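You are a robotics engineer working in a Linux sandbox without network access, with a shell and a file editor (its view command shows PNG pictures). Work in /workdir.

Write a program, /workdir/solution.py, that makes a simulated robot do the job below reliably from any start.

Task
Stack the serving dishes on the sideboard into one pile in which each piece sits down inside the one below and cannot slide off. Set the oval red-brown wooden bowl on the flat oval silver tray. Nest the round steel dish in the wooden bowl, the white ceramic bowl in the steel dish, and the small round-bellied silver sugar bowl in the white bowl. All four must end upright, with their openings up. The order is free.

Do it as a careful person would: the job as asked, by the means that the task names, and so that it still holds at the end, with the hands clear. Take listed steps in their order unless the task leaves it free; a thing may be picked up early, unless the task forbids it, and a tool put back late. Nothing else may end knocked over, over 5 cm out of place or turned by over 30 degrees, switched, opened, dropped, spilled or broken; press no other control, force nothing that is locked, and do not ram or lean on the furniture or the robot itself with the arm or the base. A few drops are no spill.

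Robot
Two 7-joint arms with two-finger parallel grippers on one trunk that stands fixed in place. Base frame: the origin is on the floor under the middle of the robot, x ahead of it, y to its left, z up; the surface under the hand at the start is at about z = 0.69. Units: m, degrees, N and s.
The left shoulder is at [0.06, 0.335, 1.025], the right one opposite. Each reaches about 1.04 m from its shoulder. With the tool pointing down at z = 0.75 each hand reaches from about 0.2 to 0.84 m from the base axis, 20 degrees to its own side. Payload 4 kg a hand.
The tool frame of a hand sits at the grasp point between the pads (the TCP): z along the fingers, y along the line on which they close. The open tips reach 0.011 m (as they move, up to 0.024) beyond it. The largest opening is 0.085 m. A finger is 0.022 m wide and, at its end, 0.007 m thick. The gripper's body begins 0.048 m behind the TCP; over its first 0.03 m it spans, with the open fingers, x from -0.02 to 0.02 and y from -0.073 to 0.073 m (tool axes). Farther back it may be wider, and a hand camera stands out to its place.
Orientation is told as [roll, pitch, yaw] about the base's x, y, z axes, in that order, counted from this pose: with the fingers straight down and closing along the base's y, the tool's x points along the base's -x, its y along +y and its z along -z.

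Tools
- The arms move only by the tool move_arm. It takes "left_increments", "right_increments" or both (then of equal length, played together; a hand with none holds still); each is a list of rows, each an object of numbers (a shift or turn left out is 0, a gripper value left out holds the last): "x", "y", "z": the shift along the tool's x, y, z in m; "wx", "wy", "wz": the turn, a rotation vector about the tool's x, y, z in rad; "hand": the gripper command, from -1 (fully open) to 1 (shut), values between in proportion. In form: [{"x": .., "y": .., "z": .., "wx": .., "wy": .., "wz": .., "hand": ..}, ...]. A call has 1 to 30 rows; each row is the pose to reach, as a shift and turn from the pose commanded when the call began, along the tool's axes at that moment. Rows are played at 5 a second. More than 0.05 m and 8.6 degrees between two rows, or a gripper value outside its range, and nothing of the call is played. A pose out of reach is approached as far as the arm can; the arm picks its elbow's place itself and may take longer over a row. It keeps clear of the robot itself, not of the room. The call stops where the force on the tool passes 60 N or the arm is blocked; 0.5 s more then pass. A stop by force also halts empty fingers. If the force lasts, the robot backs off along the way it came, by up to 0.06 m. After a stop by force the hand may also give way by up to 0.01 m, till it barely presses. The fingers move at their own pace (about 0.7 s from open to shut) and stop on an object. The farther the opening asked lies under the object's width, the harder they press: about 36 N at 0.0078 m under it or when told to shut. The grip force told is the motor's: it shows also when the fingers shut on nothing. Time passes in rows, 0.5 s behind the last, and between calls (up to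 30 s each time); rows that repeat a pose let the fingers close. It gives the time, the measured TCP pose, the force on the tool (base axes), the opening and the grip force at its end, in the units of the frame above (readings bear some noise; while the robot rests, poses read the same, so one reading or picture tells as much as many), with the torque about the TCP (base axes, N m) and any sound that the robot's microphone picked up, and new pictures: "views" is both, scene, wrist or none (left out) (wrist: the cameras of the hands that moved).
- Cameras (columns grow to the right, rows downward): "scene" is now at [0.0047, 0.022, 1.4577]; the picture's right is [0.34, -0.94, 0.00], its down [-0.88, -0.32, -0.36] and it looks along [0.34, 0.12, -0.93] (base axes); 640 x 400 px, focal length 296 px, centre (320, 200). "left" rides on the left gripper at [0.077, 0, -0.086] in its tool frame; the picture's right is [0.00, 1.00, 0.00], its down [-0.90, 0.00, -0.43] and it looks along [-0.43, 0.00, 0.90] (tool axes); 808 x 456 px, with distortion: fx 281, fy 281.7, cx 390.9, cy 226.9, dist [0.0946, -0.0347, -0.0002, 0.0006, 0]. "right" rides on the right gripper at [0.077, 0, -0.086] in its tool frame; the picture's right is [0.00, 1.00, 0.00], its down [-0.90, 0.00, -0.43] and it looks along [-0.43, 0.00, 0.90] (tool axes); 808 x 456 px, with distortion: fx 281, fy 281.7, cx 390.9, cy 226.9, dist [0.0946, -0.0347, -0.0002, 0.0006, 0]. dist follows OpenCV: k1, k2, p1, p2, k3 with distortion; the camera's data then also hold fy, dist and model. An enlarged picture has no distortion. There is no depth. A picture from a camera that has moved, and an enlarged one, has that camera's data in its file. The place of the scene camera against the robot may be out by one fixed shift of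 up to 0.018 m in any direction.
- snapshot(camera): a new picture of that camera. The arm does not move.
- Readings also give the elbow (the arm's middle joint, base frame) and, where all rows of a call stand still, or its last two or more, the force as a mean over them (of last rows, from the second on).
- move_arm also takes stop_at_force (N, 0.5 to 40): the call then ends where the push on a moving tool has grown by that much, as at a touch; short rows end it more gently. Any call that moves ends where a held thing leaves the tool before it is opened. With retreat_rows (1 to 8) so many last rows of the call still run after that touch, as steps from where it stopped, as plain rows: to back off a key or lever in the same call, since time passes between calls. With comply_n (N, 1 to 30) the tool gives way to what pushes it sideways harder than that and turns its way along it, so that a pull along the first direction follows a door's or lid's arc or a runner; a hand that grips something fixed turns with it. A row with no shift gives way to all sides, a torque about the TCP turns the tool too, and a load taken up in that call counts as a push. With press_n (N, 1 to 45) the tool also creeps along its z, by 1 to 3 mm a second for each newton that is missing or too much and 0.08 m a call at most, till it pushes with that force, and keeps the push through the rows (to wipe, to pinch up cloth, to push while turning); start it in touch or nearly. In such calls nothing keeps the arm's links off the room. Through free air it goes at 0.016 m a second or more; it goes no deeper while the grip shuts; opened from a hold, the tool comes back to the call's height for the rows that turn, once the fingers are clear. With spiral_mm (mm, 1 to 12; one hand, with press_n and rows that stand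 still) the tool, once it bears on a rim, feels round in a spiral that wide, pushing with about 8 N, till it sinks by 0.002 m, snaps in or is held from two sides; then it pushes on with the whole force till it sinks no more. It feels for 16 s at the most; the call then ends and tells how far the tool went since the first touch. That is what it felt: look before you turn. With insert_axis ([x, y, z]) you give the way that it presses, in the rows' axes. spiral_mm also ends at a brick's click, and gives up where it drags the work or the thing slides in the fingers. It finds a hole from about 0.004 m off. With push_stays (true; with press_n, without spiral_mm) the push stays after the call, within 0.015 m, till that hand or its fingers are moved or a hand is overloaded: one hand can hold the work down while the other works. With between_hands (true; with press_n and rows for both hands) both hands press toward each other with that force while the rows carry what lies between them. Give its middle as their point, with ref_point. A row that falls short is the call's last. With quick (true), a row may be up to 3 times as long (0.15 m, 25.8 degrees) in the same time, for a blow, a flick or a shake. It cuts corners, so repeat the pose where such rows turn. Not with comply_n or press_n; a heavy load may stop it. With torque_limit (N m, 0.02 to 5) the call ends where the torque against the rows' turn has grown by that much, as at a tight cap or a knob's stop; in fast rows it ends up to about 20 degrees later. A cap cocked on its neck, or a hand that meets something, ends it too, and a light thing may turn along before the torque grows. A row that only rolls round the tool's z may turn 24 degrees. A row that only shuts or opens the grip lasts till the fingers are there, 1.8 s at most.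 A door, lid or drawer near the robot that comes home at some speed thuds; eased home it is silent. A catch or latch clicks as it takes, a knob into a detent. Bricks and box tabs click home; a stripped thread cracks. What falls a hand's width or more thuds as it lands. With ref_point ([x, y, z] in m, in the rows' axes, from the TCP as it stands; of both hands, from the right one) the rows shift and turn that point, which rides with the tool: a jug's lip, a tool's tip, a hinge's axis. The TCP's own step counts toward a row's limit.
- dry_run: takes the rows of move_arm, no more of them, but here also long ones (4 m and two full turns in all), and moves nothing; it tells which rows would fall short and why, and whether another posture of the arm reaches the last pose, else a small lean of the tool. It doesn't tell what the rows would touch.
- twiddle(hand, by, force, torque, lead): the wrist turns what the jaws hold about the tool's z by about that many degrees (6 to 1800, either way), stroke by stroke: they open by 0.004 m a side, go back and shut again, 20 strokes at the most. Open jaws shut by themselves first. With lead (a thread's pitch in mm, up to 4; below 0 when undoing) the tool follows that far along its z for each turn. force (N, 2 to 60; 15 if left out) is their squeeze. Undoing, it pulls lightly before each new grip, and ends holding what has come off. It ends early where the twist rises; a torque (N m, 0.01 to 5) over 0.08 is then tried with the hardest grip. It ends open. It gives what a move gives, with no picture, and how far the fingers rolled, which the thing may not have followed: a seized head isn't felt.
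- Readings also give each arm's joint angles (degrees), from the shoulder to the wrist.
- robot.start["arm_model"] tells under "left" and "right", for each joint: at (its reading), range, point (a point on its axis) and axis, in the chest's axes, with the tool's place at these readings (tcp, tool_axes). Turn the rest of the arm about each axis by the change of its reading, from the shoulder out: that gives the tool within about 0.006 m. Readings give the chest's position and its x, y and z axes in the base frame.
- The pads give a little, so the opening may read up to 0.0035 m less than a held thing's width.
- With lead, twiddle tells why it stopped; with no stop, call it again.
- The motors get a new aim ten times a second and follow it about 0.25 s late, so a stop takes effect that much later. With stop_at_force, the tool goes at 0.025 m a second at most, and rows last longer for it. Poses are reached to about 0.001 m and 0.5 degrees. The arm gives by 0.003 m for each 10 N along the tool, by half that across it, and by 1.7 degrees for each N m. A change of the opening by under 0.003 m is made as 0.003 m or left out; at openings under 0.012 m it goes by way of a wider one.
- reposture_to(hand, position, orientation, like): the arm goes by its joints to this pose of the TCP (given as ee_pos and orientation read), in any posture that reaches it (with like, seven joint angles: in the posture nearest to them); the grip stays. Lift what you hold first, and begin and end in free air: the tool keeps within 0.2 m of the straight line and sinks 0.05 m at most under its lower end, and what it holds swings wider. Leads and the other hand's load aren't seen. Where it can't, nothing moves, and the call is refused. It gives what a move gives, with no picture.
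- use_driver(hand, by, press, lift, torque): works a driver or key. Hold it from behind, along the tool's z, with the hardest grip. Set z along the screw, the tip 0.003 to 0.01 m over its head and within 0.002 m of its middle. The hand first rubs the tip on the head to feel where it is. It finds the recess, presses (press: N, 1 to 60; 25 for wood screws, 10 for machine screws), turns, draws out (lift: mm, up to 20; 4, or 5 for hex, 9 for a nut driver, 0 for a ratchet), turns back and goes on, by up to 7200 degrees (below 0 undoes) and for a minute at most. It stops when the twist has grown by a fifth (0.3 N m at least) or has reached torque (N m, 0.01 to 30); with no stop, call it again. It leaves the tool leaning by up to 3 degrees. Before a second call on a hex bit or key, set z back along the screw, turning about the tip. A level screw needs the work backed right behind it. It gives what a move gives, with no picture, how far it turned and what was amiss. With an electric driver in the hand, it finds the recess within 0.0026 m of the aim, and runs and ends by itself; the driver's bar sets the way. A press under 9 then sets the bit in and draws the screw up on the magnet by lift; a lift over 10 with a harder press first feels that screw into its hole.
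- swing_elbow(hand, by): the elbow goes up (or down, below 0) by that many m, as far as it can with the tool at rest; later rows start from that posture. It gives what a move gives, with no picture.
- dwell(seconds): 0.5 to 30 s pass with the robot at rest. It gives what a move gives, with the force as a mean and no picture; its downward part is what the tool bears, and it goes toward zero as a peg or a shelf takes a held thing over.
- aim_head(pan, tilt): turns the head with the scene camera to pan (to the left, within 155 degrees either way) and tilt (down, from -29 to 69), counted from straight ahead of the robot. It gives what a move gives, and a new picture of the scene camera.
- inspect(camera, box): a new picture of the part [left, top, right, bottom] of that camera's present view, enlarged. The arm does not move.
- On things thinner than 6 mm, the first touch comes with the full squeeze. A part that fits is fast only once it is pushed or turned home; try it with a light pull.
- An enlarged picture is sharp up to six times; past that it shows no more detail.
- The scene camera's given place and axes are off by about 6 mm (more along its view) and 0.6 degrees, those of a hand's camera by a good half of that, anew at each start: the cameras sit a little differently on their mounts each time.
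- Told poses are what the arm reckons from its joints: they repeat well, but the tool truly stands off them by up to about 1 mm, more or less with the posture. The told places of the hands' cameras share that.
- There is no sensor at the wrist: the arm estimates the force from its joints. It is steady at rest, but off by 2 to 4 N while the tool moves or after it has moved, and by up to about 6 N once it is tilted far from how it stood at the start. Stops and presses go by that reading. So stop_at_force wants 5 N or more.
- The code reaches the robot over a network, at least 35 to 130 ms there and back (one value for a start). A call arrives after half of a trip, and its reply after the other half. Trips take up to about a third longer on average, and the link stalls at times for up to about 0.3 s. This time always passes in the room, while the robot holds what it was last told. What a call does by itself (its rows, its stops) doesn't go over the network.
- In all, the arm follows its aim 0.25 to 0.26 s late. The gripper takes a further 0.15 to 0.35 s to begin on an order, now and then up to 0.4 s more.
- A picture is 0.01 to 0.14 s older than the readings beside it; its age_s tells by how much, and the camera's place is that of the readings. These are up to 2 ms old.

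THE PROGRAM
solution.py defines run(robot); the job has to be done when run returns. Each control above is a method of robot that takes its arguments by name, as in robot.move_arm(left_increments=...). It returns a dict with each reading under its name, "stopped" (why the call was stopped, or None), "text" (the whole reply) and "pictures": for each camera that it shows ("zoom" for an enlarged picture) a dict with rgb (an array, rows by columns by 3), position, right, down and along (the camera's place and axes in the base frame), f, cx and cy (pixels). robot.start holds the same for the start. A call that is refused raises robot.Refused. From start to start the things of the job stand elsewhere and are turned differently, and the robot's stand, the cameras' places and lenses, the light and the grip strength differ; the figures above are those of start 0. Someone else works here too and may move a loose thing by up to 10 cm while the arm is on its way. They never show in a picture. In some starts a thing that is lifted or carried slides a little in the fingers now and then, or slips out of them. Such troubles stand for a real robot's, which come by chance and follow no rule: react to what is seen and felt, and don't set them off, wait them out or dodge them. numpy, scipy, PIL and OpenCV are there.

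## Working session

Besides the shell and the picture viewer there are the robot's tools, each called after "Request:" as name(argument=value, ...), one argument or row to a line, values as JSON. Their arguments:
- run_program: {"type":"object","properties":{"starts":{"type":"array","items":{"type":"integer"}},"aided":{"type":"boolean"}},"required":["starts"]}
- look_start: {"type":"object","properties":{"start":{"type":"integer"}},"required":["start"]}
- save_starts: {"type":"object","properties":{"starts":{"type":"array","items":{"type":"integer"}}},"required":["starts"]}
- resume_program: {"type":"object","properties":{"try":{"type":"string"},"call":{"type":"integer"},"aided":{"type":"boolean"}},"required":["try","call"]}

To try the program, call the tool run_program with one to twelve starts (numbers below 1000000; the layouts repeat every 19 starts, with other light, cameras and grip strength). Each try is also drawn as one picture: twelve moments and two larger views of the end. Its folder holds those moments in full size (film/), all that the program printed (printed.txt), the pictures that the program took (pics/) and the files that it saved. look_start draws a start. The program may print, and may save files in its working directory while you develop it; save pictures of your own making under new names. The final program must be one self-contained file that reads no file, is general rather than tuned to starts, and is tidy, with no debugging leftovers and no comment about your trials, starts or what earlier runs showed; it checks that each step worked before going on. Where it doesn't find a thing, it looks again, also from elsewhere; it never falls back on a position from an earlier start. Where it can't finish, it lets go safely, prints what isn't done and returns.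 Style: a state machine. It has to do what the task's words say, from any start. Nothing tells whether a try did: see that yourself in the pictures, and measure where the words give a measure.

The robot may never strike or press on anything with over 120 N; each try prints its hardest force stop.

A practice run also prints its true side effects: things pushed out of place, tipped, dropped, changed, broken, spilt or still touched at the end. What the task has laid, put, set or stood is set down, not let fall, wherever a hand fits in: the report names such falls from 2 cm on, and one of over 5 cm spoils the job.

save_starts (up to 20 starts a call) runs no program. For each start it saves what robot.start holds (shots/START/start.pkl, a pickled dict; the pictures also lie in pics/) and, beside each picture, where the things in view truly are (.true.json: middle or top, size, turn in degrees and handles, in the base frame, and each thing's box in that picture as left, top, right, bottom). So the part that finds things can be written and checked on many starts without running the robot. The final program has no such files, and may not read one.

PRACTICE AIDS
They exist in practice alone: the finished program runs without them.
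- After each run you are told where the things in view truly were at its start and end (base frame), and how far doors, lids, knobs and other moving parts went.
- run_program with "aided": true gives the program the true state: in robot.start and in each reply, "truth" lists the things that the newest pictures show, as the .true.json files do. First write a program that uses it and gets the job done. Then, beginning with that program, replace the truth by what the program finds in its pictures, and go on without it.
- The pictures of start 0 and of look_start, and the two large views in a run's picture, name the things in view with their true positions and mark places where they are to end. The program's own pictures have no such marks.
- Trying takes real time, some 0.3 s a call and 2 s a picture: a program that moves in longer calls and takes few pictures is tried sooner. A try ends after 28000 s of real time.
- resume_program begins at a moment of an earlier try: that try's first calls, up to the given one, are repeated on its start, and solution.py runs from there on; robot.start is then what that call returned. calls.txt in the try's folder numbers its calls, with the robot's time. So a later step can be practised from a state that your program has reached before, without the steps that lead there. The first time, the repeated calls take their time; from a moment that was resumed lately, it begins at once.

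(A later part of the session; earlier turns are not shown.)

```bash
cd /workdir; cat src/p5_job.py
```

```text
# ---------------------------------------------------------------- the job

LOOKOUTS = [((0.46, 0.16, 1.08), (15, 14, -28)), ((0.30, 0.30, 1.05), (0, -12, 10)),
            ((0.40, 0.55, 1.08), (-15, 8, 50)), ((0.42, 0.36, 1.05), (0, 25, 85)),
            ((0.31, 0.30, 1.09), (0, 20, 180))]  # for the left hand; it rests at the last
ELBOW_OUT = [-45, 27, -78, 83, 24, 96, 148]
SEARCH_AREA = (0.15, -0.9), (0.78, 0.85)
SURE, LIKELY, FAINT = 1.12, 0.8, 0.52  # qualities of a sighting
MOST_SETBACKS = 16


def lookout(hand, position, angles):
    side = SIDE[hand]
    return Pose(np.multiply(position, (1, side, 1)), turn("xyz", np.multiply(angles, (side, 1, side))) @ TOOL_DOWN)


def around(pose, reach):
    return pose.p[:2] - reach, pose.p[:2] + reach


def piled_height(dish):
    return TABLE + TRAY.height + sum(each.seat for each in PILE[:PILE.index(dish) + 1])


def stands_at(pose, height):
    return abs(pose.p[2] - height) < 0.009 and pose.tilt < 10


def nested(dish, pose, base, base_pose):
    """Whether a dish sits upright and all the way down in the one below."""
    along, across, _ = level(base_pose.p, base_pose.yaw).inverse().place(pose.p)
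    centred = np.hypot(along / (0.028 if base.oval else 0.02), across / 0.02) < 1
    aligned = not dish.oval or abs(wrapped(pose.yaw - base_pose.yaw, 180)) < 15
    return centred and aligned and stands_at(pose, base_pose.p[2] + dish.seat)


def settled(fit, start):
    """Fit a dish that stands somewhere: level at a usual height, unless another pose fits much better."""
    height = min(TABLE + fit.dish.height, piled_height(fit.dish), key=lambda usual: abs(usual - start.p[2]))
    flat = fit.refine(level([*start.p[:2], height], start.yaw), (0.006, 0.006, 0, 0, 0, 5), rounds=9, count=200)
    if flat.quality > SURE and stands_at(start, height):
        return flat
    free = fit.refine(start, (0.006, 0.006, 0.005, 6, 6, 5))
    return free if free.quality > flat.quality + 0.2 and not stands_at(free.pose, height) else flat


class State(Enum):
    GET_READY = auto()
    SWEEP = auto()
    SURVEY = auto()
    CHOOSE = auto()
    REACH = auto()
    GRIP = auto()
    CARRY = auto()
    LOWER = auto()
    PUT_BACK = auto()
    RELEASE = auto()
    GIVE_UP = auto()
    END = auto()


@dataclass
class Errand:
    """One dish on its way into its base, or, with no base, to some other place."""
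    dish: Dish
    base: Dish
    hand: str
    held: Pose  # the dish in the tool's frame
    origin: Pose
    target: Pose
    hitches: int = 0

    def tool_at(self, pose):
        return pose @ self.held.inverse()


class Job:
    def __init__(self, robot):
        self.robot, self.arms = robot, Arms(robot)
        self.mounts = {}
        self.poses = {}
        self.clutter = np.zeros(GRID.shape[:2], np.float32)
        self.front = None
        self.errand = None
        self.close_views = []
        self.bad_picks = []
        self.setbacks = 0

    def run(self):
        state = State.GET_READY
        while state is not State.END:
            state = getattr(self, state.name.lower())()

    def setback(self, what, then, weight=1):
        print(what)
        self.setbacks += weight
        return then

    # ---- moving about

    def room(self, without=None):
        return Room(self.clutter, {dish: pose for dish, pose in self.poses.items() if dish is not without})

    def fly(self, hand, goal):
        return self.arms.move(hand, flight(hand, self.arms.tool(hand), goal, self.room(), self.arms.opening(hand)))

    def straighten(self, hand):
        """Lift the hand and bring its arm into the posture with the elbow out."""
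        tool = self.arms.tool(hand)
        self.arms.move(hand, [tool.shifted((1.1 - tool.p[2]) * UP)])
        try:
            self.arms.call("reposture_to", hand=hand, position=[0.42, SIDE[hand] * 0.3, 1.1],
                           orientation=[0, 6, 0], like=ELBOW_OUT)
        except self.robot.Refused:
            print(f"The {hand} arm keeps its posture.")

    def rest(self):
        """Both hands to their resting lookouts, the lower one first."""
        for hand in sorted(SIDE, key=lambda each: self.arms.tool(each).p[2]):
            goal = lookout(hand, *LOOKOUTS[-1])
            if apart(self.arms.tool(hand), goal)[0] > 0.005 and not self.fly(hand, goal):
                self.straighten(hand)
                self.fly(hand, goal)
            if self.arms.opening(hand) < 0.08:
                self.arms.grip(hand, FULL_OPENING)

    def stand_by(self, hand, *work):
        """Post the idle hand as a lookout, well clear of the other hand's poses."""
        reached = [SIDE[hand] * point[1] for tool in work for point in (tool.p, backed(tool, WRIST).p)]
        goal = lookout(hand, (0.31, max(max(reached) + 0.3, 0.3), 1.07), (12, 18, 180))
        if apart(self.arms.tool(hand), goal)[0] > 0.015:
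            self.fly(hand, goal)

    # ---- finding the dishes

    def look(self, hand):
        picture = self.robot.snapshot(camera=hand)["pictures"][hand]
        own, far = self.arms.tool(hand), self.arms.tool(other(hand))
        view = View(picture, [own.place(part) for part in finger_parts(self.arms.opening(hand))]
                    + [far.place(hand_points(self.arms.opening(other(hand))))])
        view.remount(self.mounts.get(hand, np.zeros(6)))
        return view

    def find(self, dish, views, everywhere=False):
        """Where a dish is now, or None. The place where it was last known is tried first."""
        known, upper = self.poses.get(dish), NEXT.get(dish)
        hiders = [self.poses[each].place(body(each)) for each in PILE[PILE.index(dish) + 1:] if each in self.poses]
        cover = self.poses.get(upper)
        covered = known and cover and stands_at(cover, piled_height(upper))
        if covered and upper.a > dish.a:
            # The wider dish hides this one, but can stand so high only on it.
            return known if aside(known, cover) < 0.02 else level(cover.p - upper.seat * UP)
        if covered and aside(known, cover) < 0.04:
            glimpse = Fit(dish, views, hiders, "shaded" if dish is TRAY else None).refine(known, (0.001, 0.001, 0, 0, 0, 1))
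            if glimpse.quality > FAINT:
                return known

        def believable(sighting):
            if known and aside(sighting.pose, known) < 0.015:
                return sighting.weight > (FAINT if known.p[2] > TABLE + dish.height + 0.02 else LIKELY)
            return sighting.weight > (LIKELY if covered and aside(sighting.pose, cover) < 0.02 else SURE)

        fit = Fit(dish, views, hiders)
        sightings = [settled(fit, known)] if known else []
        if not known or sightings[0].weight < SURE:
            starts = fit.search(TABLE + dish.height, *(SEARCH_AREA if everywhere else around(known, 0.16)))
            if dish not in (TRAY, WOOD) and WOOD in self.poses:
                starts += fit.search(piled_height(dish), *around(self.poses[WOOD], 0.12), keep=1)
            sightings += [settled(fit, start) for start in starts]
        best = max(filter(believable, sightings), key=lambda each: each.weight, default=None)
        if best is None:
            return None
        if best.weight < SURE and known and aside(best.pose, known) < 0.015 and stands_at(known, best.pose.p[2]):
            return known
        return fit.face_handle(best.pose) if dish is SUGAR else best.pose

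    def find_all(self, views, everywhere=False):
        """Bring the dishes' poses up to date, from the top of the pile down. Gives those that weren't found."""
        missing = []
        for dish in reversed(PILE):
            pose = self.find(dish, views, everywhere)
            if pose:
                self.poses[dish] = pose
            else:
                missing.append(dish)
        return missing

    def open_links(self):
        """The dishes that aren't nested yet, each with its base, from the bottom up."""
        return [(dish, base) for base, dish in NEXT.items() if not (
            dish in self.poses and base in self.poses and nested(dish, self.poses[dish], base, self.poses[base]))]

    # ---- planning an errand

    def seat_in(self, dish, base, yaw):
        """The pose in which a dish sits in its base; a single handle gets some room."""
        return level([*self.poses[base].p[:2], piled_height(dish)], yaw) @ level((-0.06 * sum(dish.handles), 0, 0))

    def plan_aside(self, dish, near):
        ys = [pose.p[1] for pose in self.poses.values()]
        spot = self.room().free_spot(dish, near, self.front, (min(ys) - 0.4, max(ys)))
        return None if spot is None else self.plan(dish, None, [level(spot, yaw) for yaw in range(0, 360, 15)])

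    def plan_nesting(self, dish, base):
        yaws = self.poses[base].yaw + np.arange(0, 360, 180 if dish.oval else 15)
        return self.plan(dish, base, [self.seat_in(dish, base, yaw) for yaw in yaws])

    def plan(self, dish, base, targets):
        """The best hand, grasp and target that the arm can carry through, or None."""
        pose, room = self.poses[dish], self.room(dish)
        entering, leaving = hand_points(ENTRY_OPENING), hand_points(EXIT_OPENING)
        options = []
        for grasp, awkward in grasps(dish):
            pick, places = pose @ grasp, [target @ grasp for target in targets]
            tight = awkward + 3 * (room.crowding(pick.place(entering))
                                   + room.crowding(np.array([place.place(leaving) for place in places])))
            for hand in SIDE:
                failed = sum(hand == each and apart(pick, bad)[0] < 0.04 for each, bad in self.bad_picks)
                costs = tight + 5 * failed + strain(hand, pick) + [
                    strain(hand, place) + abs(swing(hand, pick, place)) / 150 for place in places]
                options.append((costs.min(), Errand(dish, base, hand, grasp.inverse(), pose, targets[costs.argmin()])))
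        options = sorted((option for option in options if option[0] < 50), key=lambda option: option[0])
        for first in range(0, len(options), 20):
            routed = [(cost, errand, *haul(errand.hand, dish, pose, errand.target, errand.held, room, self.front))
                      for cost, errand in options[first:first + 20]]
            for _, errand, _, route in sorted(routed, key=lambda option: option[0] + option[2]):
                hand, pick, place = errand.hand, errand.tool_at(pose), errand.tool_at(errand.target)
                self.stand_by(other(hand), pick, place)
                way_in = flight(hand, self.arms.tool(hand), backed(pick, 0.06), room, ENTRY_OPENING)
                if self.arms.can_reach(hand, [*way_in, pick, pick, *route, backed(place, 0.06), place]):
                    return errand
        return None

    def hitch(self, what):
        """Try once more with the dish in hand, or else put it back."""
        self.errand.hitches += 1
        return State.CARRY if self.errand.hitches < 4 else self.setback(what, State.PUT_BACK)

    # ---- states

    def get_ready(self):
        for hand in sorted(SIDE, key=lambda each: SIDE[each] * self.arms.tool(each).p[1]):
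            self.straighten(hand)
        return State.SWEEP

    def sweep(self):
        """Look from many sides: set the cameras right, find the dishes and map the clutter."""
        views = []
        for hand in SIDE:
            own = []
            for position, angles in LOOKOUTS:
                self.fly(hand, lookout(hand, position, angles))
                own.append(self.look(hand))
            if hand not in self.mounts:
                self.mounts[hand] = mount_error(own, self.arms.tool(hand))
                for view in own:
                    view.remount(self.mounts[hand])
            views += own
        missing = self.find_all(views, everywhere=True)
        if missing:
            again = State.SWEEP if self.setbacks < MOST_SETBACKS else State.GIVE_UP
            return self.setback("Not found: " + ", ".join(dish.name for dish in missing), again, 6)
        self.clutter[:] = LEVELS[-1]
        carve(self.clutter, views, self.poses)
        if self.front is None:
            self.front = min(pose.p[0] for pose in self.poses.values())
        return State.CHOOSE

    def survey(self):
        """A quick look from the resting places, to check the last step and to see what has moved."""
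        self.rest()
        views, self.close_views = self.close_views + [self.look(hand) for hand in SIDE], []
        if self.find_all(views):
            return State.SWEEP
        carve(self.clutter, views, self.poses)
        return State.CHOOSE

    def choose(self):
        links = self.open_links()
        if not links:
            print("The pile is complete.")
            return State.END
        if self.setbacks >= MOST_SETBACKS:
            return State.GIVE_UP
        dish, base = links[0]
        in_the_way = [upper for upper in PILE[PILE.index(dish) + 1:] for lower in (dish, base)
                      if aside(self.poses[upper], self.poses[lower]) < lower.b]
        if in_the_way:
            dish = in_the_way[-1]
            self.errand = self.plan_aside(dish, self.poses[dish].p)
        else:
            self.errand = (self.plan_nesting(dish, base)
                           or self.plan_aside(dish, (self.poses[dish].p + self.poses[base].p) / 2))
        if self.errand is None:
            return self.setback(f"No way to move the {dish.name}.", State.GET_READY, 4)
        if self.errand.base is None:
            return self.setback(f"The {dish.name} has to go to a free spot first.", State.REACH)
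        if aside(self.errand.origin, self.errand.target) < 0.05:
            return self.setback(f"The {dish.name} doesn't sit right.", State.REACH)
        return State.REACH

    def reach(self):
        """Bring the open fingers over the rim, with a look at the dish before and after the way down."""
        errand = self.errand
        dish, hand = errand.dish, errand.hand

        def still_there():
            sighting = settled(Fit(dish, [self.look(hand)]), errand.origin)
            shift, angle = apart(sighting.pose, errand.origin)
            return sighting.pose if sighting.quality > LIKELY and shift < 0.012 and angle < 12 else None

        self.arms.grip(hand, ENTRY_OPENING)
        if not self.fly(hand, backed(errand.tool_at(errand.origin), 0.06)):
            self.bad_picks.append((hand, errand.tool_at(errand.origin)))
            return self.setback(f"The hand didn't get to the {dish.name}.", State.SURVEY)
        pose = still_there()
        if not pose:
            return self.setback(f"The {dish.name} isn't where it was.", State.SURVEY)
        errand.origin = self.poses[dish] = pose
        pick = errand.tool_at(pose)
        if not self.arms.move(hand, [backed(pick, 0.04), pick], 0.006, guard=9):
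            self.bad_picks.append((hand, pick))
            return self.setback(f"The fingers met something at the {dish.name}.", State.RELEASE)
        if not still_there():
            return self.setback(f"The {dish.name} isn't between the fingers.", State.RELEASE)
        return State.GRIP

    def grip(self):
        dish, hand = self.errand.dish, self.errand.hand
        self.arms.grip(hand, 0)
        if not self.arms.holding(hand):
            return self.setback(f"The fingers missed the {dish.name}.", State.RELEASE)
        self.arms.move(hand, [self.arms.tool(hand).shifted(0.025 * UP)], 0.012)
        return State.CARRY

    def carry(self):
        """Look at the dish in the hand and at its base, then go one stretch of the way."""
        errand = self.errand
        dish, base, hand = errand.dish, errand.base, errand.hand
        tool = self.arms.tool(hand)
        self.poses[dish] = tool @ errand.held
        if not self.arms.holding(hand):
            return self.setback(f"The {dish.name} slipped out.", State.RELEASE)
        views = [self.look(hand), self.look(other(hand))]
        fit, doubt = Fit(dish, views), np.array([0.003, 0.003, 0.004, 6, 6, 4])
        sighting = max((fit.refine(self.poses[dish], scale * doubt, tool.p, 15) for scale in (0.3, 1, 2.5)),
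                       key=lambda each: each.quality)
        if sighting.quality > LIKELY:
            self.poses[dish], errand.held = sighting.pose, tool.inverse() @ sighting.pose
        base_pose = base and self.find(base, views)
        if base_pose:
            spin = wrapped(base_pose.yaw - self.poses[base].yaw, 180) if dish.oval else 0
            self.poses[base] = base_pose
            errand.target = self.seat_in(dish, base, errand.target.yaw + spin)
        route = haul(hand, dish, self.poses[dish], errand.target, errand.held, self.room(dish), self.front)[1]
        if aside(self.poses[dish], errand.target) < 0.015 and apart(tool, route[-1])[1] < 10:
            return State.LOWER if base_pose or not base else self.hitch(f"The {base.name} isn't to be seen.")
        gone = np.cumsum([apart(first, last)[0] for first, last in zip([tool, *route], route)])
        leg = route if gone[-1] < 0.3 else route[:np.searchsorted(gone, min(0.3, gone[-1] - 0.2)) + 1]
        if not self.arms.move(hand, leg, 0.028) and self.arms.holding(hand):
            return self.hitch(f"The {dish.name} can't be carried on.")
        return State.CARRY

    def lower(self):
        errand = self.errand
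        hand, place = errand.hand, errand.tool_at(errand.target)
        above = place.shifted((self.arms.tool(hand).p[2] - place.p[2]) * UP)
        self.arms.move(hand, [above, place.shifted(-0.002 * UP)], 0.005, guard=7)
        self.poses[errand.dish] = self.arms.tool(hand) @ errand.held
        if self.arms.holding(hand) and self.arms.tool(hand).p[2] - place.p[2] > 0.007:
            self.arms.move(hand, [above], 0.015)
            return self.hitch(f"The {errand.dish.name} doesn't go down.")
        return State.RELEASE

    def put_back(self):
        """Take the dish back to where it stood; if that fails too, set it down on what is under it."""
        errand = self.errand
        hand = errand.hand
        self.bad_picks.append((hand, errand.tool_at(errand.origin)))
        if errand.target is not errand.origin:
            errand.base, errand.target, errand.hitches = None, errand.origin, 0
            return State.CARRY
        drop = self.poses[errand.dish].p[2] - TABLE - errand.dish.height
        self.arms.move(hand, [self.arms.tool(hand).shifted(-drop * UP)], 0.005, guard=7)
        self.poses[errand.dish] = self.arms.tool(hand) @ errand.held
        return State.RELEASE

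    def release(self):
        hand = self.errand.hand
        if self.arms.opening(hand) < EXIT_OPENING - 0.002:
            self.arms.grip(hand, EXIT_OPENING)
        self.arms.move(hand, [backed(self.arms.tool(hand), 0.08)], 0.015)
        self.close_views = [self.look(hand), self.look(other(hand))]
        return State.SURVEY

    def give_up(self):
        self.rest()
        for dish, base in self.open_links():
            print(f"Not done: the {dish.name} doesn't sit in the {base.name}.")
        return State.END


def run(robot):
    Job(robot).run()
```

```bash
cd /workdir; cat src/p2_see.py; cat dev/hook.py
```

```text
# ---------------------------------------------------------------- seeing

# Straight edges on one half of the open hand that its camera sees, end to end, in the tool frame
HAND_EDGES = np.reshape([
    11.5, 43.7, 4.8, 11.5, 43.7, -27.6,      -10.7, 42.7, 5.1, -10.7, 42.6, -26.7,
    11.4, 48.9, 4.8, 11.4, 49.0, -27.2,      6.8, 42.5, 9.6, -5.3, 42.6, 9.8,
    11.5, 43.8, -27.7, 11.4, 48.4, -27.8,    7.4, 44.3, -27.8, 7.4, 48.0, -27.5,
    13.9, 33.4, -45.2, 13.9, 26.0, -53.9,    12.4, 1.2, -52.4, 12.4, 7.7, -50.7,
    12.4, 8.2, -50.7, 12.4, 15.0, -50.7,     12.3, 14.8, -50.8, 12.4, 14.8, -53.0], (-1, 2, 3)) / 1000


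def ramp(value, zero, one):
    return np.clip((value - zero) / (one - zero), 0, 1)


class View:
    """One picture of a hand camera, with its colour classes and edges."""

    def __init__(self, picture, hidden_by):
        self.origin = np.array(picture["position"], float)
        self.axes = np.array([picture["right"], picture["down"], picture["along"]], float)
        self.focal = np.array([picture["f"], picture.get("fy", picture["f"])], np.float32)
        self.centre = np.array([picture["cx"], picture["cy"]], np.float32)
        self.dist = [float(k) for k in picture.get("dist", [0] * 5)]
        self.log = np.log(cv2.GaussianBlur(picture["rgb"].astype(np.float32), (0, 0), 0.7) + 12)
        r, g, b = cv2.split(cv2.GaussianBlur(self.log, (0, 0), 1.0))
        red, yellow = r - g, g - b
        self.colours = {
            "table": ramp(yellow, 0.55, 0.8) * ramp(red, 0.62, 0.52),
            "red": ramp(red, 0.38, 0.52) * ramp(red - yellow, -0.35, -0.1),
            "metal": ramp(yellow, 0.8, 0.6) * ramp(red, 0.42, 0.3) * ramp(g, 2.9, 3.4),
            "white": ramp(red + yellow, 0.5, 0.3) * ramp(g, 4.3, 4.8),
        }
        self.colours["shaded"] = 1 - self.colours["table"]
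        self.edges = [self.edge_field(blur) for blur in (0.6, 2.0)]
        self.clear = np.ones(g.shape, np.float32)
        for points in hidden_by:
            self.clear *= 1 - self.outline(points, 6)

    def edge_field(self, blur):
        """Edge direction as a double angle; its length is near 1 on the crest of an edge."""
        smooth = cv2.GaussianBlur(self.log, (0, 0), blur)
        gx, gy = (cv2.Scharr(smooth, -1, *order, scale=1 / 32) for order in ((1, 0), (0, 1)))
        xx, yy, xy = ((first * second).sum(2) for first, second in ((gx, gx), (gy, gy), (gx, gy)))
        strength = np.sqrt(xx + yy) + 1e-6
        crest = cv2.dilate(strength, np.ones((5, 5), np.uint8)) + 0.03 / (1 + blur)
        return np.dstack([xx - yy, 2 * xy]) / (strength * crest)[..., None]

    def local(self, points):
        return (points - self.origin) @ self.axes.T

    def lens(self, local):
        """Pixels of points in the camera's axes; those that it can't see land far outside."""
        local = local.astype(np.float32)
        depth = np.maximum(local[..., 2], 1e-3)
        x, y = local[..., 0] / depth, local[..., 1] / depth
        k1, k2, p1, p2, k3 = self.dist
        r2 = np.minimum(x * x + y * y, 3.0)
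        gain = 1 + r2 * (k1 + r2 * (k2 + r2 * k3))
        bent = np.stack([x * gain + 2 * p1 * x * y + p2 * (r2 + 2 * x * x),
                         y * gain + p1 * (r2 + 2 * y * y) + 2 * p2 * x * y], -1)
        return np.clip(bent * self.focal + self.centre, -4000, 4000)

    def project(self, points):
        return self.lens(self.local(points))

    def remount(self, mount):
        """Correct the camera's place by a shift and a turn along its own axes."""
        self.origin = self.origin + mount[:3] @ self.axes
        self.axes = Rotation.from_rotvec(mount[3:]).as_matrix().T @ self.axes

    def features(self):
        """Rays in the camera's axes, and descriptors, of distinct spots in the picture."""
        grey = np.clip((self.log.mean(2) - 2.5) * 80, 0, 255).astype(np.uint8)
        spots, descriptors = cv2.SIFT_create(2000, contrastThreshold=0.02).detectAndCompute(
            cv2.createCLAHE(2.0, (6, 4)).apply(grey), self.clear.astype(np.uint8))
        if len(spots) < 2:
            return None
        bent = (np.array([spot.pt for spot in spots]) - 0.25 - self.centre) / self.focal
        flat = cv2.undistortPoints(bent[:, None], np.eye(3), np.array(self.dist))[:, 0]
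        rays = np.c_[flat, np.ones(len(flat))]
        return rays / np.linalg.norm(rays, axis=1, keepdims=True), descriptors

    def outline(self, points, margin):
        """Mask of what a convex body covers in the picture."""
        mask = np.zeros(self.log.shape[:2], np.uint8)
        ahead = points[(points - self.origin) @ self.axes[2] > 0.01]
        if len(ahead) > 2:
            cv2.fillConvexPoly(mask, cv2.convexHull(self.project(ahead).round().astype(np.int32)), 1)
        return cv2.dilate(mask, np.ones((2 * margin + 1,) * 2, np.uint8))


def sample(image, pixels):
    return cv2.remap(image, pixels, None, cv2.INTER_LINEAR, borderValue=0)


def along_edge(field, pixels, ahead):
    """Near 1 where an edge of the picture runs from each pixel toward the one ahead of it."""
    dx, dy = np.moveaxis(ahead - pixels, -1, 0)
    value = sample(field, pixels)
    return (value[..., 0] * (dy * dy - dx * dx) - value[..., 1] * 2 * dx * dy) / (dx * dx + dy * dy + 1e-9)


def climb(merit, rounds, count):
    """The best six numbers near zero, by cross-entropy search; merit(tries, coarse) rates many at once."""
    rng = np.random.default_rng(0)
    mean, root = np.zeros(6), np.eye(6)
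    for done in range(rounds):
        tries = mean + rng.standard_normal((count, 6)) @ root.T
        best = tries[np.argsort(-merit(tries, done < rounds // 3))[:count // 12]]
        root = np.linalg.cholesky((best - mean).T @ (best - mean) / len(best) + 1e-5 * np.eye(6))
        mean = best.mean(0)
    return mean


def mount_from_scene(views):
    """A camera's error on its mount and the doubt that is left: rays to the same spot from two views must meet."""
    doubt = np.array([0.0025] * 3 + [0.005] * 3)
    found = [(view, *features) for view in views if (features := view.features())]
    pairs = []
    for (first, rays1, described1), (second, rays2, described2) in combinations(found, 2):
        matches = [(m.queryIdx, m.trainIdx) for m, runner_up in cv2.BFMatcher().knnMatch(described1, described2, k=2)
                   if m.distance < 0.8 * runner_up.distance]
        if matches:
            i, j = np.transpose(matches)
            pairs.append((first, second, rays1[i], rays2[j]))

    def misses(mount):
        R = Rotation.from_rotvec(mount[3:]).as_matrix()
        parts = [[]]
        for first, second, rays1, rays2 in pairs:
            base = second.origin - first.origin + mount[:3] @ (second.axes - first.axes)
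            rays1, rays2 = rays1 @ R.T @ first.axes, rays2 @ R.T @ second.axes
            normal1, normal2 = np.cross(base, rays1), np.cross(base, rays2)
            parts.append((normal1 * rays2).sum(1) / np.sqrt((normal1 ** 2 + normal2 ** 2).sum(1)) * first.focal[0])
        return np.concatenate(parts)

    miss = misses(np.zeros(6))
    slope = np.stack([misses(step) - miss for step in np.diag(doubt)], 1)
    x = np.zeros(6)
    for tolerance in np.geomspace(3, 0.6, 25):
        weight = np.exp(-0.5 * ((miss + slope @ x) / tolerance) ** 2) / (3 * tolerance ** 2)
        covariance = np.linalg.inv(slope.T @ (slope * weight[:, None]) + np.eye(6))
        x = -covariance @ slope.T @ (weight * miss)
    return x * doubt, doubt[:, None] * np.linalg.cholesky(covariance)


def mount_error(views, tool):
    """Sharpen that with the edges of the open hand, which stand still in the views; tool belongs to the last."""
    mount, doubt = mount_from_scene(views)
    ends = np.concatenate([HAND_EDGES, HAND_EDGES * (1, -1, 1)])
    points = views[-1].local(tool.place(np.linspace(ends[:, 0], ends[:, 1], 8)))
    fields = np.mean([view.edges for view in views], 0)

    def merit(tries, coarse):
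        mounts = mount + 3 * tries @ doubt.T
        seen = (points - mounts[:, None, None, :3]) @ Rotation.from_rotvec(mounts[:, 3:]).as_matrix()[:, None]
        pixels = views[-1].lens(seen)
        on_edge = along_edge(fields[int(coarse)], *(part.reshape(len(tries), -1, 2) for part in (pixels[:, :-1], pixels[:, 1:])))
        return on_edge.mean(1) - 0.01 * (tries ** 2).sum(1)

    return mount + 3 * doubt @ climb(merit, 15, 1500)


def box(xs, ys, zs):
    return np.array([[x, y, z] for x in xs for y in ys for z in zs])


def finger_parts(opening):
    """Convex parts of the hand that its own camera sees, in the tool frame."""
    half = opening / 2
    parts = [box((-0.02, 0.02), (-0.03, 0.03), (-0.1, -0.062))]
    for s in (1, -1):
        parts.append(box((-0.012, 0.012), (s * half, s * (half + 0.01)), (-0.03, TIP - 0.15 * opening)))
        parts.append(np.vstack([box((-0.016, 0.016), (s * half, s * (half + 0.027)), (-0.03,)),
                                box((-0.018, 0.018), (s * 0.4 * half, s * 0.065), (-0.07,))]))
    return parts


class Fit:
    """Rates poses of one dish against some views, leaving out what other things hide."""

    def __init__(self, dish, views, hidden_by=(), colour=None):
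        self.dish, self.views, self.clear = dish, views, []
        self.colour = colour or dish.colour
        for view in views:
            clear = view.clear.copy()
            for points in hidden_by:
                clear *= 1 - view.outline(points, 2)
            self.clear.append(clear)
        self.rings = dish.rings(40).astype(np.float32)
        self.normals = outward(self.rings[0])
        self.line = dish.rim(-dish.line[0], 40) - dish.line[1] * UP

    def silhouette(self, eyes):
        """For each eye, given in the dish's frame, the outermost point that it sees on each meridian."""
        out = (self.rings * self.normals).sum(2) - (eyes @ self.normals.T)[:, None]
        down = np.maximum(eyes[:, 2, None] - self.rings[:, 0, 2], 0.001)
        return self.rings[(out / down[..., None]).argmax(1), np.arange(len(self.normals))]

    def rate(self, p, R, coarse):
        """Per pose, the evidence for it and the number of whole outlines that the views show."""
        evidence, seen = np.zeros(len(p)), np.zeros(len(p))
        for view, clear in zip(self.views, self.clear):
            origins, axes = view.local(p)[:, None], (view.axes @ R).transpose(0, 2, 1)

            def pixels(points):
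                return view.lens(points @ axes + origins)

            def on_edge(px, ahead):
                return (along_edge(view.edges[coarse], px, ahead) * sample(clear, px)).mean(1)

            def on_ring(points):
                px = pixels(points)
                return on_edge(px, px + np.roll(px, 1, 1) - np.roll(px, -1, 1))

            def coloured(points):
                px = pixels(points)
                return ((sample(view.colours[self.colour], px) - 0.5) * sample(clear, px)).mean(1)

            outline = self.silhouette(((view.origin - p)[:, None] @ R)[:, 0])
            outline_px = pixels(outline)
            seen += sample(clear, outline_px).mean(1)
            evidence += 0.7 * on_edge(outline_px, pixels(outline + 0.002 * np.cross(UP, self.normals)))
            evidence += 0.35 * (on_ring(self.rings[0]) + on_ring(self.line))
            evidence += 0.7 * coloured((outline - 0.007 * self.normals)[:, ::2]) + 0.3 * coloured(0.5 * self.rings[0, ::5])
            evidence -= 0.5 * coloured((outline + 0.007 * self.normals)[:, 1::2])
        return evidence, seen

    def refine(self, start, spread, pivot=None, rounds=12, count=400):
        """Best pose near start; spread is the doubt about its shift (m) and turn (degrees)."""
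        pivot = start.p if pivot is None else pivot

        def poses(tries):
            steps = tries * spread
            R = Rotation.from_rotvec(steps[:, 3:], degrees=True).as_matrix()
            return pivot + R @ (start.p - pivot) + steps[:, :3], R @ start.R

        def merit(tries, coarse):
            evidence, seen = self.rate(*poses(tries), coarse)
            return evidence / max(np.median(seen), 1) - 0.01 * (tries ** 2).sum(1)

        p, R = poses(climb(merit, rounds, count)[None])
        evidence, seen = self.rate(p, R, False)
        pose = Pose(p[0], R[0])
        if not self.dish.oval:
            pose = Pose(pose.p, pose.R @ turn("z", -(start.inverse() @ pose).yaw))
        return Sighting(pose, evidence[0] / max(seen[0], 0.3), seen[0])

    def face_handle(self, pose):
        """The pose turned so that its x axis lies along the handle, which stands out from what is beside it."""
        turned = [pose @ level(np.zeros(3), yaw) for yaw in range(0, 360, 3)]
        spoke = np.array([[0.051, 0, -0.011], [0.057, 0, -0.012], [0.063, 0, -0.017], [0.065, 0, -0.025]])
        contrast, seen = 0, 0.5
        for view, clear in zip(self.views, self.clear):
            lines = [view.project(np.array([each.place(spoke + (0, side, 0)) for each in turned]))
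                     for side in (0, -0.008, 0.008)]
            middle, left, right = (sample(view.log, px) for px in lines)
            visible = np.min([sample(clear, px) for px in lines], 0)
            ridge = np.sqrt(np.maximum(((middle - left) * (middle - right)).sum(2), 0))
            contrast += (np.minimum(ridge, 0.6) * visible).mean(1)
            seen += visible.mean(1)
        return turned[np.argmax(contrast / seen)]

    def search(self, height, low, high, keep=3):
        """The likeliest level poses with the rim at this height, between two corners (x, y)."""
        dish = self.dish
        step = dish.b / 8
        xy = np.mgrid[low[0]:high[0]:step, low[1]:high[1]:step].reshape(2, -1).T
        p = np.c_[xy, np.full(len(xy), height)]
        within, around = ring(0.8 * dish.b, 0.8 * dish.b, 0, 8), ring(dish.a + 0.02, dish.a + 0.02, 0, 8)
        tint = np.zeros(len(p))
        for view, clear in zip(self.views, self.clear):
            colour = (view.colours[self.colour] - 0.5) * clear
            for part in np.array_split(np.arange(len(p)), 1 + len(p) // 20000):
                tint[part] += sample(colour, view.project(p[part, None] + within)).sum(1)
                tint[part] -= 0.5 * sample(colour, view.project(p[part, None] + around)).sum(1)
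        p = p[np.argsort(-tint)[:1500]]
        yaws = np.arange(0, 180, 10) if dish.oval else [0]
        ratings = [self.rate(p, turn("z", yaw)[None], True) for yaw in yaws]
        merit = np.array([evidence / (seen + 0.5) for evidence, seen in ratings])
        found = []
        for _ in range(keep):
            i, j = np.unravel_index(merit.argmax(), merit.shape)
            found.append(level(p[j], yaws[i]))
            merit[:, np.linalg.norm(p - p[j], axis=1) < 0.6 * dish.b] = -9
        return found


@dataclass(frozen=True)
class Sighting:
    pose: Pose
    quality: float
    seen: float

    @property
    def weight(self):
        """The quality, marked down where less than half a rim was in view."""
        return self.quality * min(self.seen / 0.5, 1)

import pickle as _pk, time as _time
_TN={TRAY:'silver tray',WOOD:'wooden bowl',STEEL:'steel parts dish',WHITE:'water bowl',SUGAR:'silver sugar bowl'}
_SN={TRAY:'tray',WOOD:'wood',STEEL:'steel',WHITE:'white',SUGAR:'sugar'}
class _Tap:
    def __init__(s, robot):
        s._r=robot; s.start=robot.start; s.Refused=robot.Refused; s.log=[]; s.truth={}; s.busy=(); s.out=[]; s.t=0; s._add('start',{},robot.start)
    def _add(s,name,kw,rep):
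        rep=dict(rep); s.t=rep.get('t',s.t); i=len(s.log)
        rep['pictures']={c:{**p,'rgb':cv2.imencode('.png',np.ascontiguousarray(p['rgb']))[1].tobytes()} for c,p in (rep.get('pictures') or {}).items()}
        s.log.append((name,kw,rep))
        for t in rep.get('truth') or []:
            if 'centre' in t:
                o=s.truth.get(t['name']); s.truth[t['name']]=t
                if o and t['name'] not in s.busy and np.linalg.norm(np.subtract(o['centre'],t['centre']))>0.005: s.out.append('**MOVED@%d %s %s->%s yaw %s->%s tilt %s'%(i,t['name'],o['centre'],t['centre'],o.get('yaw'),t.get('yaw'),t.get('tilt')))
        if rep.get('stopped'): s.out.append('!!@%d %s'%(i,rep['stopped'][10:75]))
        txt=rep.get('text') or ''
        if name=='dry_run' and 'short' in txt: s.out.append('dry:'+txt[:5]+txt[txt.find('('):][:48])
        if name=='move_arm' and 'out of reach' in txt: s.out.append('SHORT@%d '%i+txt[txt.find('(',txt.find('out of reach')):][:75].split('\n')[0])
        if name=='move_arm' and 'sound' in txt: s.out.append('SOUND@%d '%i+txt[txt.find('sound'):][:60].split('\n')[0])
    def __getattr__(s,name):
        f=getattr(s._r,name)
        def g(**kw):
            rep=f(**kw); s._add(name,kw,rep); return rep
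        return g
def _err(tap,d,p):
    t=tap.truth.get(_TN[d])
    if not t: return ' [%.3f %.3f %.3f] t%.0f'%(*p.p,p.tilt)
    c=np.array(t['centre'],float); yaw=np.radians(t['yaw'])
    if d is SUGAR: c[:2]-=0.0105*np.array([np.cos(yaw),np.sin(yaw)])
    e=(p.p-p.R[:,2]*d.height/2-c)*1000
    return ' e%d,%d,%d'%tuple(np.round(e))+(' t%.0f/%s'%(p.tilt,t.get('tilt')) if p.tilt>.5 or t.get('tilt') else '')+(' y%.0f'%wrapped(p.yaw-t['yaw'],180 if d.oval else 360) if d.handles else '')
def _traced(tap,write):
    global print
    j=Job(tap); out=tap.out; qs=[]; held=[]; inside=[0]
    ref0=Fit.refine; find0=Job.find; set0=settled; print0=print
    def ref(s,start,spread,pivot=None,*a,**k):
        r=ref0(s,start,spread,pivot,*a,**k)
        if pivot is not None: held.append(r)
        elif not inside[0]: qs.append('c%.2f'%r.quality)
        return r
    def sett(fit,start):
        inside[0]+=1; r=set0(fit,start); inside[0]-=1
        qs.append('%.2f/%.1f'%(r.quality,r.seen)+(_err(tap,fit.dish,r.pose) if st.name=='REACH' else '')); return r
    def find(s,d,*a,**k):
        qs.clear(); r=find0(s,d,*a,**k); out.append('%s %s%s'%(_SN[d],' '.join(qs),_err(tap,d,r) if r else ' NONE')); qs.clear(); return r
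    Fit.refine=ref; Job.find=find; globals()['settled']=sett
    globals()['print']=lambda *a: (print0(*a),out.append('>>> '+' '.join(map(str,a))))
    st=State.GET_READY
    try:
        while st is not State.END:
            e=j.errand; tap.busy=(_TN[e.dish],) if e and st.name in('GRIP','CARRY','LOWER','RELEASE','PUT_BACK') else ()
            if st.name=='CARRY': tool0=j.arms.tool(e.hand); n0=len(tap.log); 
            if st.name=='CARRY':
                look0=j.look; snap={}
                def look(h): v=look0(h); snap.update(tap.truth); return v
                j.look=look
            nx=getattr(j,st.name.lower())(); e=j.errand
            if st.name=='CARRY': del j.look
            if held:
                b=max(held,key=lambda h:h.quality); h=(tool0.inverse()@b.pose); now=tap.truth; tap.truth=snap; up=h.R[:,2]; g=h.inverse()
                out.insert(0,'HELD %s/%.1f%s lean%.0f pitch%.0f deep%.0f'%(','.join('%.2f'%x.quality for x in held),b.seen,_err(tap,e.dish,b.pose),np.degrees(np.arcsin(up[1]*np.sign(h.p[1])*-1)),np.degrees(np.arcsin(up[0])),-g.place(UP*TIP)[2]*1e3)); tap.truth=now; held.clear()
            if st.name=='REACH': out[:0]=qs; qs.clear()
            if st.name=='CHOOSE' and nx.name=='REACH':
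                pk,pl=e.tool_at(e.origin),e.tool_at(e.target); az=lambda t,p: np.degrees(np.arctan2(*(t.p-p.p)[1::-1]))
                out.append('%s %s->%s side %.0f->%.0f yaw %.0f->%.0f'%(e.hand,_SN[e.dish],_SN.get(e.base),az(pk,e.origin),az(pl,e.target),sum(wrist_twist(e.hand,pk)),sum(wrist_twist(e.hand,pl))))
            if st.name in('GRIP','LOWER'): out.append('w%.4f Fz%.0f'%(j.arms.opening(e.hand),j.arms.readings[e.hand+'_wrist_force'][2]))
            if out: write('%3d %3.0fs %-6s %s\n'%(len(tap.log)-1,tap.t,st.name,' | '.join(dict.fromkeys(out))))
            out.clear(); st=nx
    finally:
        Fit.refine=ref0; Job.find=find0; globals()['settled']=set0; globals()['print']=print0
        if out: write('... '+' | '.join(out)+'\n')
    return j
def run(robot):
    tap=_Tap(robot)
    with open('trace.txt','w') as f:
        try: _traced(tap,lambda s:(f.write(s),f.flush()))
        finally: _pk.dump(tap.log,open('log.pkl','wb'))
```

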